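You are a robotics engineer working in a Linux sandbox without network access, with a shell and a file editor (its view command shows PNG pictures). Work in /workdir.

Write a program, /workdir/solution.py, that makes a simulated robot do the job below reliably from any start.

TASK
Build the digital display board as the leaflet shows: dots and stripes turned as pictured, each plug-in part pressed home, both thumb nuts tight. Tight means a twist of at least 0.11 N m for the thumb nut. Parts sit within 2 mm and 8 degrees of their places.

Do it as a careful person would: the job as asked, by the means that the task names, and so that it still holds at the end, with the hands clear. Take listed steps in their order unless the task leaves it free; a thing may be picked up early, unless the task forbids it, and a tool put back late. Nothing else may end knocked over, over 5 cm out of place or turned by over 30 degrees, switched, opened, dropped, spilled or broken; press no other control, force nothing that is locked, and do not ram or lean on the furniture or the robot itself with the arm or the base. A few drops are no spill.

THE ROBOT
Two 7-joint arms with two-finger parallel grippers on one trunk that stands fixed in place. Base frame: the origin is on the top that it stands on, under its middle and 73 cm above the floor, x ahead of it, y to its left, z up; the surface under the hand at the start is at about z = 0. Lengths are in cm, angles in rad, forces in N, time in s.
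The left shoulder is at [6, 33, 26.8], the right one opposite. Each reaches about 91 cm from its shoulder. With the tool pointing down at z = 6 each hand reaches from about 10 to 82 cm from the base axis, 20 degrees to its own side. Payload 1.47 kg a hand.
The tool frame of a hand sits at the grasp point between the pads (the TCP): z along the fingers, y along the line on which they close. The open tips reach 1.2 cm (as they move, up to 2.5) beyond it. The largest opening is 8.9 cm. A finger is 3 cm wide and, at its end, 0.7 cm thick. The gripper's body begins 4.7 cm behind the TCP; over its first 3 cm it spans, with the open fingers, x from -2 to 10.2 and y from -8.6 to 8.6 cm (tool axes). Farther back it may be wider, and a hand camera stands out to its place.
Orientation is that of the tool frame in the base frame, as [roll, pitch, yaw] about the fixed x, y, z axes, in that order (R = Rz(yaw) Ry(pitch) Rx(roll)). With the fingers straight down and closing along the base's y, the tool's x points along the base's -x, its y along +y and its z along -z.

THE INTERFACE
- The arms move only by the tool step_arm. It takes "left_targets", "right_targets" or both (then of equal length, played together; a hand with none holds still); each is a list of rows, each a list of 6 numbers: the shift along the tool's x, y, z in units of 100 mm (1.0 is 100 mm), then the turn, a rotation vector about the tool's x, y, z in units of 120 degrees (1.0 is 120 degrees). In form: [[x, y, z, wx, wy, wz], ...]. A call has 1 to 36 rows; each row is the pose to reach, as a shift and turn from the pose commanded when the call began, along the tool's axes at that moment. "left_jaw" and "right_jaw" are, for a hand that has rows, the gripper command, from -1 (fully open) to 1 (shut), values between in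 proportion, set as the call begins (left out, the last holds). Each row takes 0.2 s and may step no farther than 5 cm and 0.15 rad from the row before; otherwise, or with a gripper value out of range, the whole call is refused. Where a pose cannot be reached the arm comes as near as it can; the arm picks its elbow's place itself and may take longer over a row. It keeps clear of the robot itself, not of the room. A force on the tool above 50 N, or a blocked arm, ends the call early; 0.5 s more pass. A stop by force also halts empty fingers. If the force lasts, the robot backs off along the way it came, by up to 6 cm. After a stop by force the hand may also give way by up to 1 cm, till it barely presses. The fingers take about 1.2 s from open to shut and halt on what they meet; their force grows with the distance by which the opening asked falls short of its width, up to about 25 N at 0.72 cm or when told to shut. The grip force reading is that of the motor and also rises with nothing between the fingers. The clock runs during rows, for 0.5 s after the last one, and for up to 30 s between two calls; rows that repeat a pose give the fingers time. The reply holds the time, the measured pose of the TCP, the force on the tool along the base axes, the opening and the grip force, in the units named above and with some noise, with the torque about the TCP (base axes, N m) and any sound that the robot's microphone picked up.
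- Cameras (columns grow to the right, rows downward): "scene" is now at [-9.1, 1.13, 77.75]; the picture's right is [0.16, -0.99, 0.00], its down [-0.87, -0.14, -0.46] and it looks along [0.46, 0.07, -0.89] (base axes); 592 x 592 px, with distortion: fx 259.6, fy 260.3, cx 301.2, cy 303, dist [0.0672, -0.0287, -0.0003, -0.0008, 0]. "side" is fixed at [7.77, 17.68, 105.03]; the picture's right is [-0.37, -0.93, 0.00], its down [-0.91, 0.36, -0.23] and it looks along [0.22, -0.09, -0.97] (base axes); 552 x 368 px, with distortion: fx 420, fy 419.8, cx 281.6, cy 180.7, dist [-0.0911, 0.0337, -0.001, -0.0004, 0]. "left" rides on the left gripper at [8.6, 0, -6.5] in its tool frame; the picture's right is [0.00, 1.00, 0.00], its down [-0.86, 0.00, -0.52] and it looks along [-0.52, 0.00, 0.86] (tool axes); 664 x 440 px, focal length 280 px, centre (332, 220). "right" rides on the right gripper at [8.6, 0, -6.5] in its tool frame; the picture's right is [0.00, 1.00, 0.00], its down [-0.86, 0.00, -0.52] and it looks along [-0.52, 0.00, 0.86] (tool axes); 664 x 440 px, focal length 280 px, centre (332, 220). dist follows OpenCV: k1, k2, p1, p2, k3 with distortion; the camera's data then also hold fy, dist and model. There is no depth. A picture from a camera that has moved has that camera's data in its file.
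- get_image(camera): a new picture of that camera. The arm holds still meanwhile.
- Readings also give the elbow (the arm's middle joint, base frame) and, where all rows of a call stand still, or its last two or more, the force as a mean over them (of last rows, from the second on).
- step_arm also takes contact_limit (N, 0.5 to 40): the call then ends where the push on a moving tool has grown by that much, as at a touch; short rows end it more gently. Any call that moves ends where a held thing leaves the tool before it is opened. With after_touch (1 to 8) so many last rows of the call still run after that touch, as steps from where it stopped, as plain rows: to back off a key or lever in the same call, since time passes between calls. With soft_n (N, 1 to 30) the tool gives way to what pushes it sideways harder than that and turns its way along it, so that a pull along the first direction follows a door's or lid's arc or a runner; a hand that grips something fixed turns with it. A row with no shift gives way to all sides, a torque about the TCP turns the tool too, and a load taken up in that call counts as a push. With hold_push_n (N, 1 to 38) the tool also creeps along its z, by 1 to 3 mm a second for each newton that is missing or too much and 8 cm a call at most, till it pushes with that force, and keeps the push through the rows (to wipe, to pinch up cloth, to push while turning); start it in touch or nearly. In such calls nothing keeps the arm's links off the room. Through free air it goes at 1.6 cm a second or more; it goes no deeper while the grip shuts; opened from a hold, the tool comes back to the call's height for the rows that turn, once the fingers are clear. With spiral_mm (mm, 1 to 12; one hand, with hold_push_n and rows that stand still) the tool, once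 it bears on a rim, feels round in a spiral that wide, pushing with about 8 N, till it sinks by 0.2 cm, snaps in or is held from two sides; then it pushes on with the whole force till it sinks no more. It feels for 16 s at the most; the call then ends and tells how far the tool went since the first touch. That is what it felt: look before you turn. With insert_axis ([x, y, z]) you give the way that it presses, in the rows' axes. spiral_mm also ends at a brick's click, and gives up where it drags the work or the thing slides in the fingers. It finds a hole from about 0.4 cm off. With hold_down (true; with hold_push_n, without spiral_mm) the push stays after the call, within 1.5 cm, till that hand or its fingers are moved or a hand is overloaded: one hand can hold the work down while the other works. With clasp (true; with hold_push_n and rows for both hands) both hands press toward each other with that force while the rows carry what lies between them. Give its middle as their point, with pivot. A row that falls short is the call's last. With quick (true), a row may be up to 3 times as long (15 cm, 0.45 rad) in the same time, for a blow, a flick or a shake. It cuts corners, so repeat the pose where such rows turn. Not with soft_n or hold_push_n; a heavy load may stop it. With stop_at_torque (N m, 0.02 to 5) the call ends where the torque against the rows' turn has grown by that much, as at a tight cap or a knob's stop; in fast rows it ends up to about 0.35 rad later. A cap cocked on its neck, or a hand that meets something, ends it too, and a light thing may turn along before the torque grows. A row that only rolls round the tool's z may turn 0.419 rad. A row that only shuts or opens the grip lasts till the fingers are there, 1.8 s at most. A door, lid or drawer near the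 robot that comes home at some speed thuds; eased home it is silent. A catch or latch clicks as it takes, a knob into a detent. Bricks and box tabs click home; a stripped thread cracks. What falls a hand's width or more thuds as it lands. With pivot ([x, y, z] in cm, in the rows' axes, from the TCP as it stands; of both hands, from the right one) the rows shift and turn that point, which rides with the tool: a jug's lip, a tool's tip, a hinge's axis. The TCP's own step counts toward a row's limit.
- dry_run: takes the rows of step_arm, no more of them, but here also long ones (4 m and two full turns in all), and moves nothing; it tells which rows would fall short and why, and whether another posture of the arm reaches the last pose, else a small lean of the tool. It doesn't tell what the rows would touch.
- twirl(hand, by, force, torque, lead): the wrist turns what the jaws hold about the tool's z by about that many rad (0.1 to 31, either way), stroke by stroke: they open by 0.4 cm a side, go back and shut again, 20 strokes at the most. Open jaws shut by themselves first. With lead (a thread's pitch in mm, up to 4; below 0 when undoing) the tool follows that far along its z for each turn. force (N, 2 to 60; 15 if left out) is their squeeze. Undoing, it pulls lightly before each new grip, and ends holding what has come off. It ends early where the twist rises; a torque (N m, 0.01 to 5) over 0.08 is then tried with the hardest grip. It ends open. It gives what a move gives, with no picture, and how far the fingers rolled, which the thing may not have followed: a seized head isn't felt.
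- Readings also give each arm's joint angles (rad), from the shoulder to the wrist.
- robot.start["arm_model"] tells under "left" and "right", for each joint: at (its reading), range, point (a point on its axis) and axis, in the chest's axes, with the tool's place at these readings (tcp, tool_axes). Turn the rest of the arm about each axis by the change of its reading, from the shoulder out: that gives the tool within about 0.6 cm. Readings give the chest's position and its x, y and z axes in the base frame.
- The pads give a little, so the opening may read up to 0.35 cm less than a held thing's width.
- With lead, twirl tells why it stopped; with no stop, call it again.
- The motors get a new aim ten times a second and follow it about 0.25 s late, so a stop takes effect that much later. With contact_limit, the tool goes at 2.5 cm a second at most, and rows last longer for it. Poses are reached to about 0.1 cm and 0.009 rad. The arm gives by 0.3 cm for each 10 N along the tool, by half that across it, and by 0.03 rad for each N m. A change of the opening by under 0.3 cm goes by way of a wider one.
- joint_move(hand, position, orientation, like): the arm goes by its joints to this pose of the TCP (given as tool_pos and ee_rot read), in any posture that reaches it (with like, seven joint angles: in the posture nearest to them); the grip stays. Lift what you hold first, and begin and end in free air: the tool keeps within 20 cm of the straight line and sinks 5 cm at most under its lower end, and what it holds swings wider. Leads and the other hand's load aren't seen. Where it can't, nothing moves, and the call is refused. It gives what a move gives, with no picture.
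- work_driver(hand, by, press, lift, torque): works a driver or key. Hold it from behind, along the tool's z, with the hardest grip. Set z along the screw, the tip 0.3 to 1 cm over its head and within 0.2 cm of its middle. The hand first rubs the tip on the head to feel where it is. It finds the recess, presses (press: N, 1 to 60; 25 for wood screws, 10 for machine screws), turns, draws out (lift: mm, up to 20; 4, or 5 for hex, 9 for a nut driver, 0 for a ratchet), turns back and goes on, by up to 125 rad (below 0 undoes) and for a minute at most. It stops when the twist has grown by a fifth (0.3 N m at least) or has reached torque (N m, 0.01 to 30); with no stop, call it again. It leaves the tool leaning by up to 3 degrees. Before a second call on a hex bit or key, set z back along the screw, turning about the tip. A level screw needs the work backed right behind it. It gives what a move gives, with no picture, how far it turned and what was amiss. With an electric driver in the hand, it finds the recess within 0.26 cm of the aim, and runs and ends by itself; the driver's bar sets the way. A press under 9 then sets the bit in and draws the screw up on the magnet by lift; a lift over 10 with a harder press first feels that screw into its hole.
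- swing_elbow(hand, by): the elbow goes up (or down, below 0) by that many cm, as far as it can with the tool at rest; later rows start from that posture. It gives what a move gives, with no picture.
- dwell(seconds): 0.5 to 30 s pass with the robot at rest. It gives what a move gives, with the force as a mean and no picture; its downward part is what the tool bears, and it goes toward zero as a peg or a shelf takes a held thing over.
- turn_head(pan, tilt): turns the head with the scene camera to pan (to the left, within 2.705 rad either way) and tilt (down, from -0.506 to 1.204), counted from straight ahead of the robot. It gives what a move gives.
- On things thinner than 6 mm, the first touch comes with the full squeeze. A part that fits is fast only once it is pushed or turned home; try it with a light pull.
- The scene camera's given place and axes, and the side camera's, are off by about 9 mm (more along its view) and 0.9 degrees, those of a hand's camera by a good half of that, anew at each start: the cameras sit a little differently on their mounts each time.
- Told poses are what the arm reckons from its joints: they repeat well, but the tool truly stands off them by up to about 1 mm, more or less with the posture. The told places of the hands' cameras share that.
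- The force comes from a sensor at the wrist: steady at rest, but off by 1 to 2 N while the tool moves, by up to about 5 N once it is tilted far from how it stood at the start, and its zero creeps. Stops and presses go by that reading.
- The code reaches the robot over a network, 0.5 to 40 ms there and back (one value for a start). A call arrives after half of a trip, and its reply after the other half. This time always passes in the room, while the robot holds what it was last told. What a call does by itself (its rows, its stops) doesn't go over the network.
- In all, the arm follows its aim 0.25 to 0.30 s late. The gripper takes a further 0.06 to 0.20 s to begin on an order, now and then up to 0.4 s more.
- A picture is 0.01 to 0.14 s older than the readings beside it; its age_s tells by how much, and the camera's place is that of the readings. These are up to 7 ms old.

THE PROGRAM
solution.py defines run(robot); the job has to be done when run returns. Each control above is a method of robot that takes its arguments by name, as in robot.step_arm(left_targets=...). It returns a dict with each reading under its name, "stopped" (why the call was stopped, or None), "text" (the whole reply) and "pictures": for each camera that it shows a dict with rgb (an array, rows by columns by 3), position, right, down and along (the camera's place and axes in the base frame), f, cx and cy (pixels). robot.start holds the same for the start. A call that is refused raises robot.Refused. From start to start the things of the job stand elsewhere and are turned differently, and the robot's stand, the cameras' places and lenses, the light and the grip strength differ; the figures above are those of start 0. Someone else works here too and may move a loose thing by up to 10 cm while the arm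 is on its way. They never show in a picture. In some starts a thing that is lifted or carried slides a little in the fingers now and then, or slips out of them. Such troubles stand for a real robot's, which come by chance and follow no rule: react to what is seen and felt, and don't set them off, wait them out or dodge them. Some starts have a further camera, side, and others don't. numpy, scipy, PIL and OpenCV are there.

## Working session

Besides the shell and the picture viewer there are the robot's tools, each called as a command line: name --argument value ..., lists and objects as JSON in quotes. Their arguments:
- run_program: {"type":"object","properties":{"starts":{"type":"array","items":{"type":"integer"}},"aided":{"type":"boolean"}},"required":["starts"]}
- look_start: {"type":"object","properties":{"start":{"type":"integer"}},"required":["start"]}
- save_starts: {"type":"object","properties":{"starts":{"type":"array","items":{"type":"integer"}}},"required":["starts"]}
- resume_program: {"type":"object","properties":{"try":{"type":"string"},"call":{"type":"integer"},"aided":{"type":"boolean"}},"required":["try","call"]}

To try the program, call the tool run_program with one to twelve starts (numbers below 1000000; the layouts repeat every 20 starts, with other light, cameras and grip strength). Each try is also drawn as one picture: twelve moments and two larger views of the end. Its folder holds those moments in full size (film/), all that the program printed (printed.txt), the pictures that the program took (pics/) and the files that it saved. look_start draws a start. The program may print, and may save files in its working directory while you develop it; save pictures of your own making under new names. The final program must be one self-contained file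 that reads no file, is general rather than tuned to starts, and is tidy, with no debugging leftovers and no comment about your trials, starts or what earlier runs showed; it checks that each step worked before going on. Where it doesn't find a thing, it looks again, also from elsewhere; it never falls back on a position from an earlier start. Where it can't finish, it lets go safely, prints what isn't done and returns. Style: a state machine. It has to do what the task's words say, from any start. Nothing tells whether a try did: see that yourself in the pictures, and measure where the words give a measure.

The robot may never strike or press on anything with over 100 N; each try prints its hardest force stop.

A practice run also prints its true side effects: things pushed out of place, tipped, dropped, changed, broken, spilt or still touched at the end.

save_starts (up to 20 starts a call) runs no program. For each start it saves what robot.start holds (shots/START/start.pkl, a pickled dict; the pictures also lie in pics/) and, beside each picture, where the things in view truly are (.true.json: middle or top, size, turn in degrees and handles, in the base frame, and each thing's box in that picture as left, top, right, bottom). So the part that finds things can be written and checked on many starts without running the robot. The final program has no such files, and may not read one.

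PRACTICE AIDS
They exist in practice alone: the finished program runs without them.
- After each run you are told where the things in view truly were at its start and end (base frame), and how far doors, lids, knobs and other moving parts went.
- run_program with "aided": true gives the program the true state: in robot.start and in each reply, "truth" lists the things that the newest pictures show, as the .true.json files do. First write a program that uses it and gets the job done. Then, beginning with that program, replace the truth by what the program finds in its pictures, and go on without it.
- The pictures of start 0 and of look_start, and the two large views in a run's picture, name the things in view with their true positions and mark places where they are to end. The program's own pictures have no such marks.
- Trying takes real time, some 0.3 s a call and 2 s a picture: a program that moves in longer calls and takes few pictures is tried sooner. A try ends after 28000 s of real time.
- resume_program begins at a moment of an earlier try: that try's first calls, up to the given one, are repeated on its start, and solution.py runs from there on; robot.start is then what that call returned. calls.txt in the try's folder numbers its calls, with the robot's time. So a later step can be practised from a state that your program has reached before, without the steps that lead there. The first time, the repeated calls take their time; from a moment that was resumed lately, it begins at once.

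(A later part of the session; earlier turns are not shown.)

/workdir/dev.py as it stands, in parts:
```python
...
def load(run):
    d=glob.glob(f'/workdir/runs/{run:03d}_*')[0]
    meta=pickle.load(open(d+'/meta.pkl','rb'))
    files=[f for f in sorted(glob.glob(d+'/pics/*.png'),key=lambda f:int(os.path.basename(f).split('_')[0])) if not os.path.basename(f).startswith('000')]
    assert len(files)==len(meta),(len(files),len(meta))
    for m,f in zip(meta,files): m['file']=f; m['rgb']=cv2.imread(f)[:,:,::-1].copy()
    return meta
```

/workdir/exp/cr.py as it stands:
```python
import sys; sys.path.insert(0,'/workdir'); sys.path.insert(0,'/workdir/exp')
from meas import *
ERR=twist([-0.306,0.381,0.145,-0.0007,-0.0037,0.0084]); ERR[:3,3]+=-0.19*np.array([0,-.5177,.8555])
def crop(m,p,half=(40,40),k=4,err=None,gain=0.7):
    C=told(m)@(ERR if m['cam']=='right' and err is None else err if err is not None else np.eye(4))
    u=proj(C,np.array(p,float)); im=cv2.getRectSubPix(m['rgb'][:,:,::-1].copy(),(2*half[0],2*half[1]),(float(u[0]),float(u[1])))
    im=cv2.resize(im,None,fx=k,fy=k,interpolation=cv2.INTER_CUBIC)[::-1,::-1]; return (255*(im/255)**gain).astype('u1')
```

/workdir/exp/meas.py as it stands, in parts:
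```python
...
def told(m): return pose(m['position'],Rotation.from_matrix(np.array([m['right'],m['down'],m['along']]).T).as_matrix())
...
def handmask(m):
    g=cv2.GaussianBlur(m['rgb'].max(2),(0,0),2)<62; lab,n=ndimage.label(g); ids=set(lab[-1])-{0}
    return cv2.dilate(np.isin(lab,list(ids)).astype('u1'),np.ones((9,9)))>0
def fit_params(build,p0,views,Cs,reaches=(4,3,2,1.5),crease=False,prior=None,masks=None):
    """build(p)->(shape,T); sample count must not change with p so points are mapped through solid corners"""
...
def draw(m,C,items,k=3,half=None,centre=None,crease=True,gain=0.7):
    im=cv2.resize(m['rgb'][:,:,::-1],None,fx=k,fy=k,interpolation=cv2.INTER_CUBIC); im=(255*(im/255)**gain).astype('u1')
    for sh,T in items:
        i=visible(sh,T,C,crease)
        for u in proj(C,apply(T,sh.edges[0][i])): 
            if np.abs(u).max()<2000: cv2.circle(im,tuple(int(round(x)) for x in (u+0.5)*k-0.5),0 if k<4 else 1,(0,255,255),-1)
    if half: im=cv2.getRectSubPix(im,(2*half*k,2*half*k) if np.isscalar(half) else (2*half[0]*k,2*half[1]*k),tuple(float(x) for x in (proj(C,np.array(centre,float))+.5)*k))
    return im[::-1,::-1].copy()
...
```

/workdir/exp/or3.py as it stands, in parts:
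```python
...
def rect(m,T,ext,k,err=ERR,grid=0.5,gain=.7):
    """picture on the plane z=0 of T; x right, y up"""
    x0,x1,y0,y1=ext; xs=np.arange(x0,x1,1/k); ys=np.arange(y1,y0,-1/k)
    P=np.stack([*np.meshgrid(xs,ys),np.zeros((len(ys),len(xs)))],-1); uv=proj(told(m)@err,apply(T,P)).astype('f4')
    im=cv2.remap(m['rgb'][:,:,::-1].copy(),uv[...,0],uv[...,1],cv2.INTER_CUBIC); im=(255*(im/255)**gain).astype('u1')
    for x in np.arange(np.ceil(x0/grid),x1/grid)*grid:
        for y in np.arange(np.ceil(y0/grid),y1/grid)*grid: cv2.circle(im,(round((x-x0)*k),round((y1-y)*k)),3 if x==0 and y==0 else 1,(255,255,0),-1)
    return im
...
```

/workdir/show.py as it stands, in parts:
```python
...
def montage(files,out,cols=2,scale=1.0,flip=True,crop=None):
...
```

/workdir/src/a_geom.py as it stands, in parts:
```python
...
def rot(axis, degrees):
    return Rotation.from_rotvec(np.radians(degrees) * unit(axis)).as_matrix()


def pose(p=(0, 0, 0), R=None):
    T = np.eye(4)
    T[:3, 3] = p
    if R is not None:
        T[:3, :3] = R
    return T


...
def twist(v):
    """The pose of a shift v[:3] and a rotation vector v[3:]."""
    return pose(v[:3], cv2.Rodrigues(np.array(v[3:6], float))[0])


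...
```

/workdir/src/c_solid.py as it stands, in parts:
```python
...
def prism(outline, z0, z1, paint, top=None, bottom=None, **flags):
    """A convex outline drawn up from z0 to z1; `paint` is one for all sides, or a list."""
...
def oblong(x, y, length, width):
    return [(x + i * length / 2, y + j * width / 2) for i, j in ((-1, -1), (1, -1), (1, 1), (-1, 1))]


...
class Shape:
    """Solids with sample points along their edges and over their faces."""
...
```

View /workdir/v/m.png

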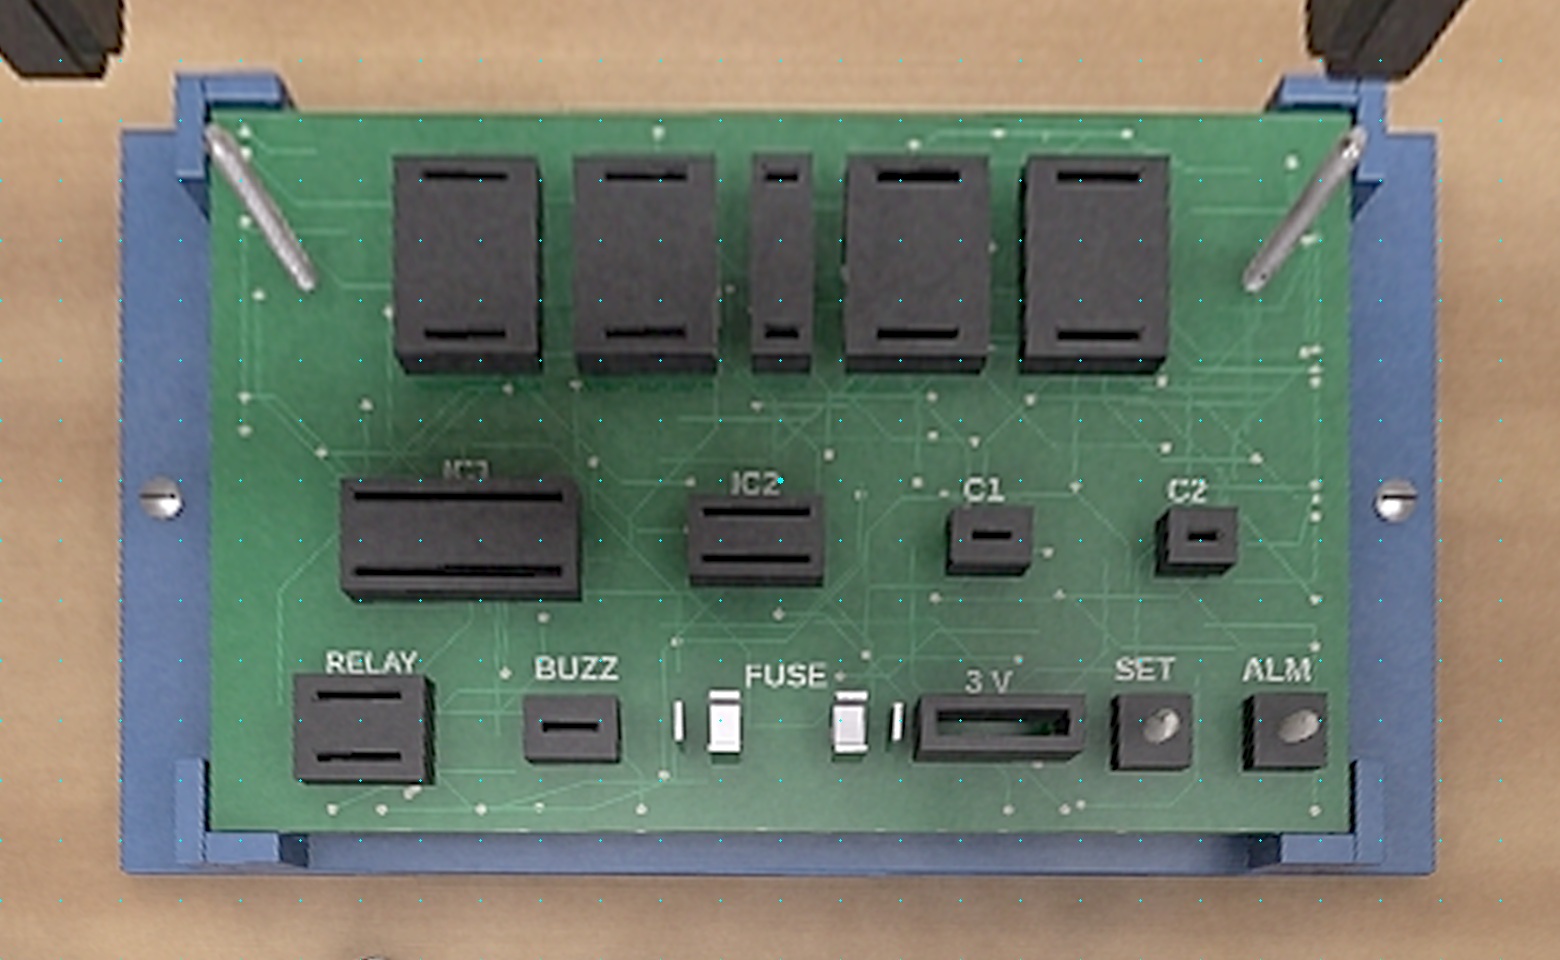

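View /workdir/v/m2.png

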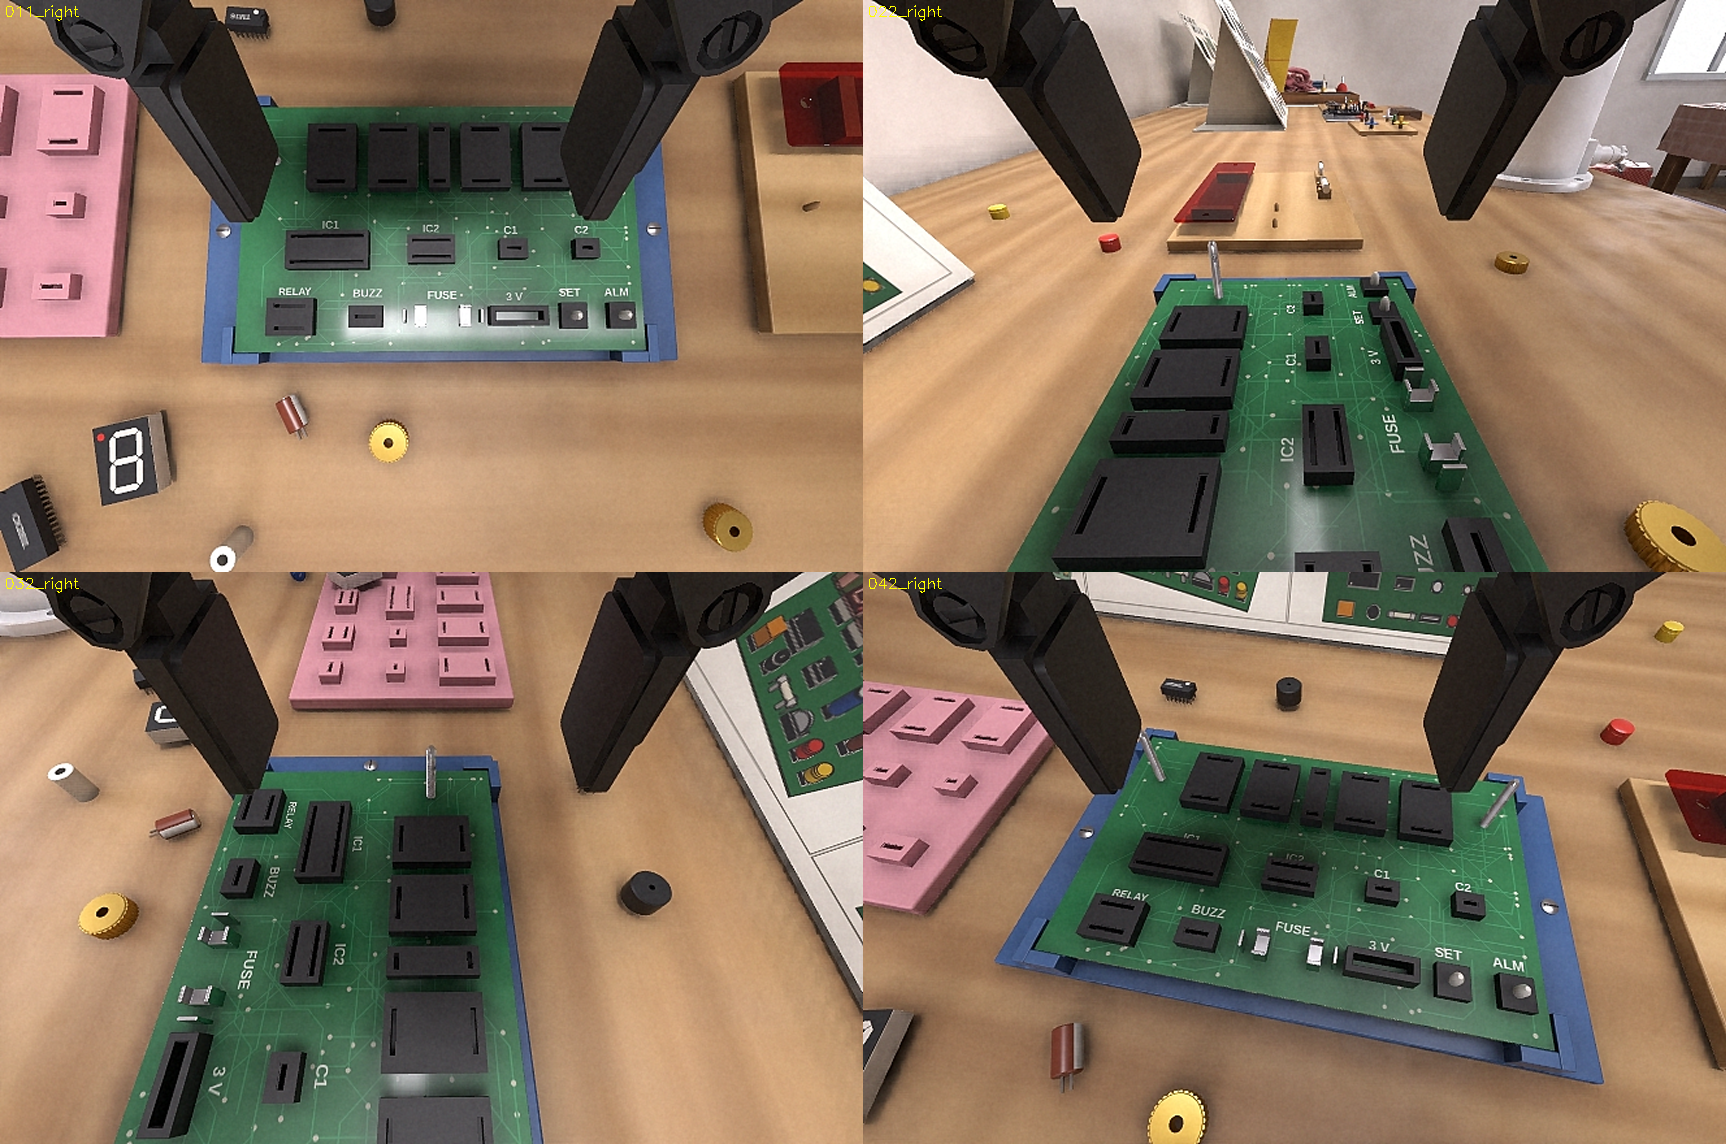

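```bash
cd /workdir && cat > exp/m6.py <<'E'
import sys; sys.path.insert(0,'/workdir/exp')
from cr import *
m3=load(3); m4=load(4)
def C(m): return told(m)@ERR
TB=pose([33.07,2.28,0],rot(Z,-90))
def board(p):
    L,W,top,fl,fw,ft,ch,co,cl=p[:9]
    s=[prism(oblong(0,0,L,W),top-0.16,top,'green'),prism(oblong(0,0,fl,fw),0,ft,'navy')]
    for i in (-1,1):
        for j in (-1,1):
            s+=[prism(oblong(i*(L/2+0.05+co/2),j*(W/2+0.05+co-cl/2),co,cl),ft,ch,'navy'),prism(oblong(i*(L/2+0.05+co-cl/2),j*(W/2+0.05+co/2),cl,co),ft,ch,'navy')]
    return Shape(s,0.2),TB@pose([p[9],p[10],0],rot(Z,p[11]))
views=m3[:16]; masks=[handmask(m) for m in views]
p,e=fit_params(board,[19,12,1.6,23.2,13.2,0.5,1.9,0.5,1.7,0,0,0],views,[C(m) for m in views],(5,4,3,2,1.5),crease=True,masks=masks); print(p,e)
out=[draw(m,C(m),[board(p)],k=2) for m in (m3[0],m3[14])]
montage(out,'v/m.png',1,1,flip=False)
T=pose([33.07,2.28+22.5,0],rot(Z,-90))
def foam(p): return Shape([prism(oblong(0,0,p[0],p[1]),0,p[2],'pink')],0.2),T@pose([p[3],p[4],0],rot(Z,p[5]))
views=[m3[i] for i in (3,9,10,11,12,13,14,41,42,43,34,35,36,37)]
p,e=fit_params(foam,[17,12.5,0.5,0,0,0],views,[C(m) for m in views],(12,8,6,4,3,2,1.5),crease=True,masks=[handmask(m) for m in views]); print(p,e)
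montage([draw(m,C(m),[foam(p)],k=1) for m in views[:12]],'v/m2.png',3,1,flip=False)
E
python3 exp/m6.py
```

```text
[18.973 11.975  1.585 23.336 13.112  0.497  1.71   0.483  1.715  0.007  0.158 -0.102] 0.3562530851361808
[16.729 11.692  0.006 -1.895  0.823 -0.014] 0.3553755938305834
```

View /workdir/v/m2.png

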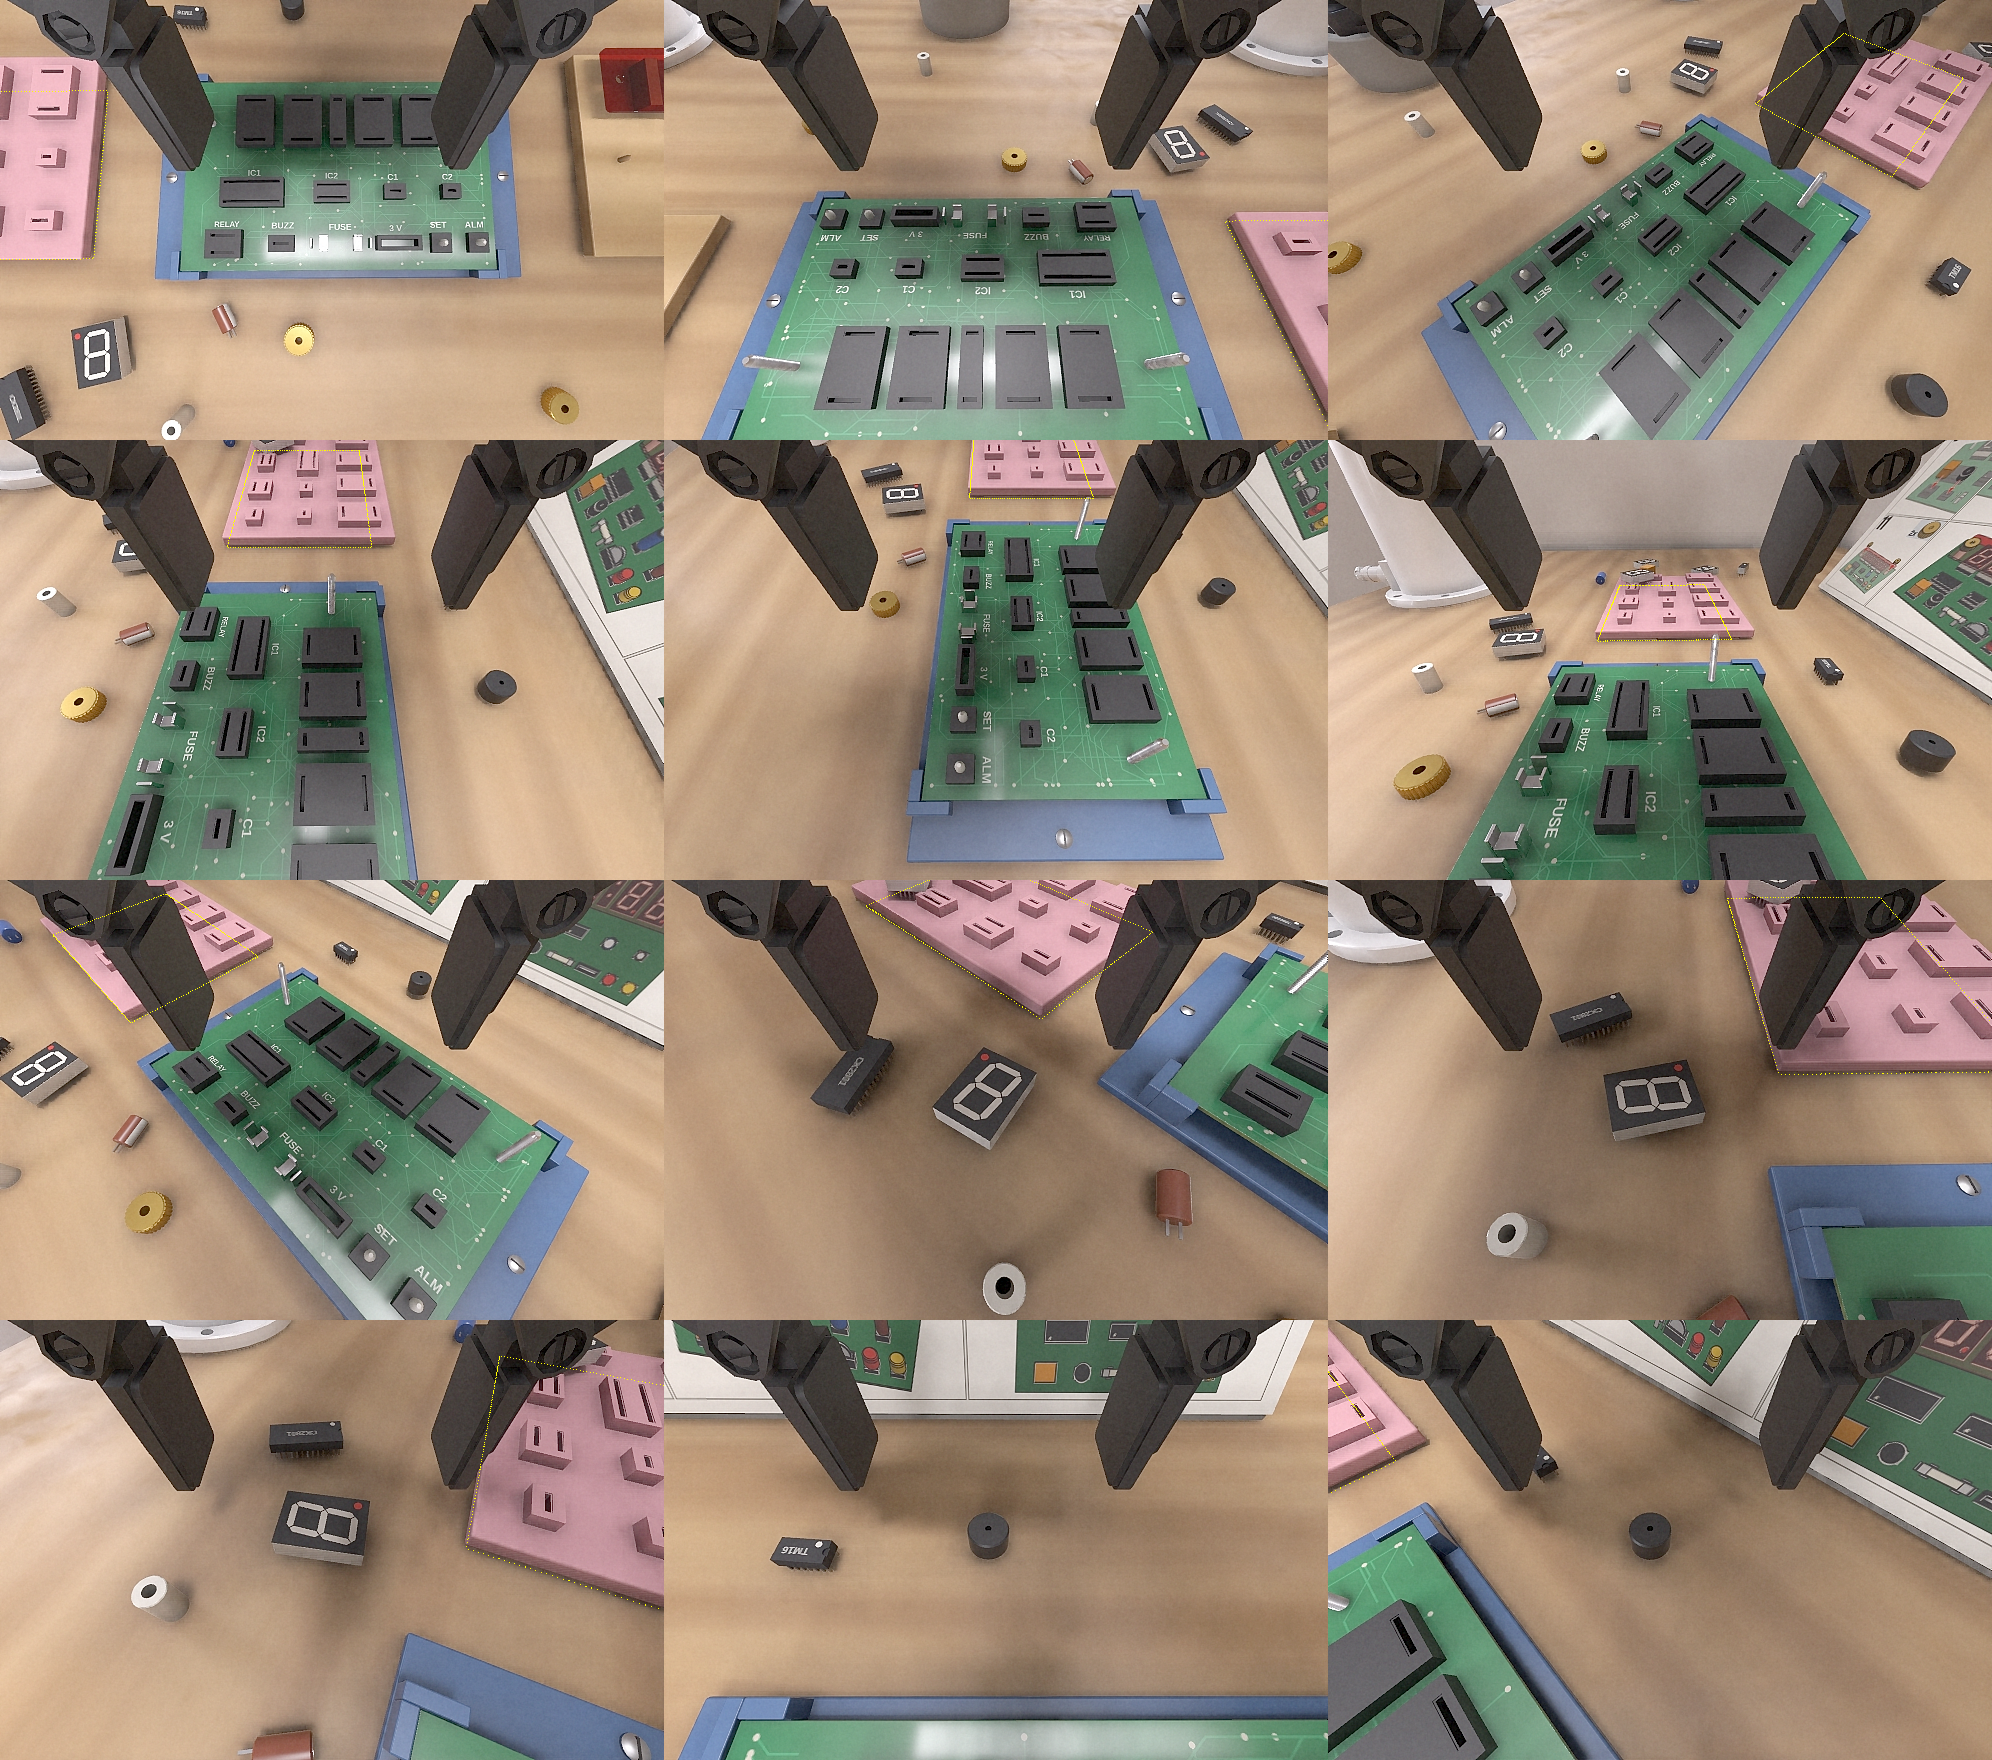

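```bash
cd /workdir && python3 - <<'E'
import sys; sys.path.insert(0,'exp')
from or3 import *
m=load(3); m4=load(4)
print([x['w']['right'] for x in m[15:25]], m[0].keys())
T=pose([33.07,2.28+22.5,0],rot(Z,-90))
E=twist([0,0,0,0,0,0])
montage([rect(m[11],T@pose([0,0,1.1]),(-12,10,-8,10),36,grid=1),rect(m4[34],T@pose([0,0,1.1]),(-12,10,-8,10),36,err=E,grid=1)],'v/m.png',2,1,flip=False)
montage([m[i]['file'] for i in (18,20,22,24)],'v/m2.png',2,1,crop=(0,0,664,260))
import pickle
s=pickle.load(open('shots/3/start.pkl','rb'))
for k,p in s['pictures'].items(): print(k,{a:b for a,b in p.items() if a!='rgb'})
E
```

```text
[8.88, 8.88, 8.88, 8.88, 6.67, 4.49, 3.29, 2.21, 1.08, 0.0] dict_keys(['position', 'right', 'down', 'along', 'f', 'cx', 'cy', 'age_s', 'cam', 'tag', 'T', 'w', 'truth', 'file', 'rgb'])
scene {'position': array([  48.33, -122.52,   57.02]), 'right': array([0.964, 0.266, 0.   ]), 'down': array([ 0.105, -0.381, -0.919]), 'along': array([-0.244,  0.886, -0.395]), 'f': 781.9, 'cx': 301.2, 'cy': 303.0, 'fy': 784.2, 'dist': array([ 0.067, -0.029, -0.   , -0.001,  0.   ]), 'model': 'radial', 'age_s': 0.034}
right {'position': array([ 27.47, -15.11,  39.67]), 'right': array([ 0.002,  1.   , -0.001]), 'down': array([ 0.855, -0.001,  0.518]), 'along': array([ 0.518, -0.002, -0.855]), 'f': 280.0, 'cx': 332.0, 'cy': 220.0, 'age_s': 0.046}
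left {'position': array([28.38, 13.24, 41.01]), 'right': array([-0.001,  1.   , -0.001]), 'down': array([0.855, 0.001, 0.518]), 'along': array([ 0.518,  0.   , -0.855]), 'f': 280.0, 'cx': 332.0, 'cy': 220.0, 'age_s': 0.045}
side {'position': array([ -7.58,   6.71, 105.17]), 'right': array([-0.358, -0.934,  0.   ]), 'down': array([-0.884,  0.339, -0.322]), 'along': array([ 0.3  , -0.115, -0.947]), 'f': 461.4, 'cx': 281.6, 'cy': 180.7, 'fy': 461.2, 'dist': array([-0.091,  0.034, -0.001, -0.   ,  0.   ]), 'model': 'radial', 'age_s': 0.028}
```

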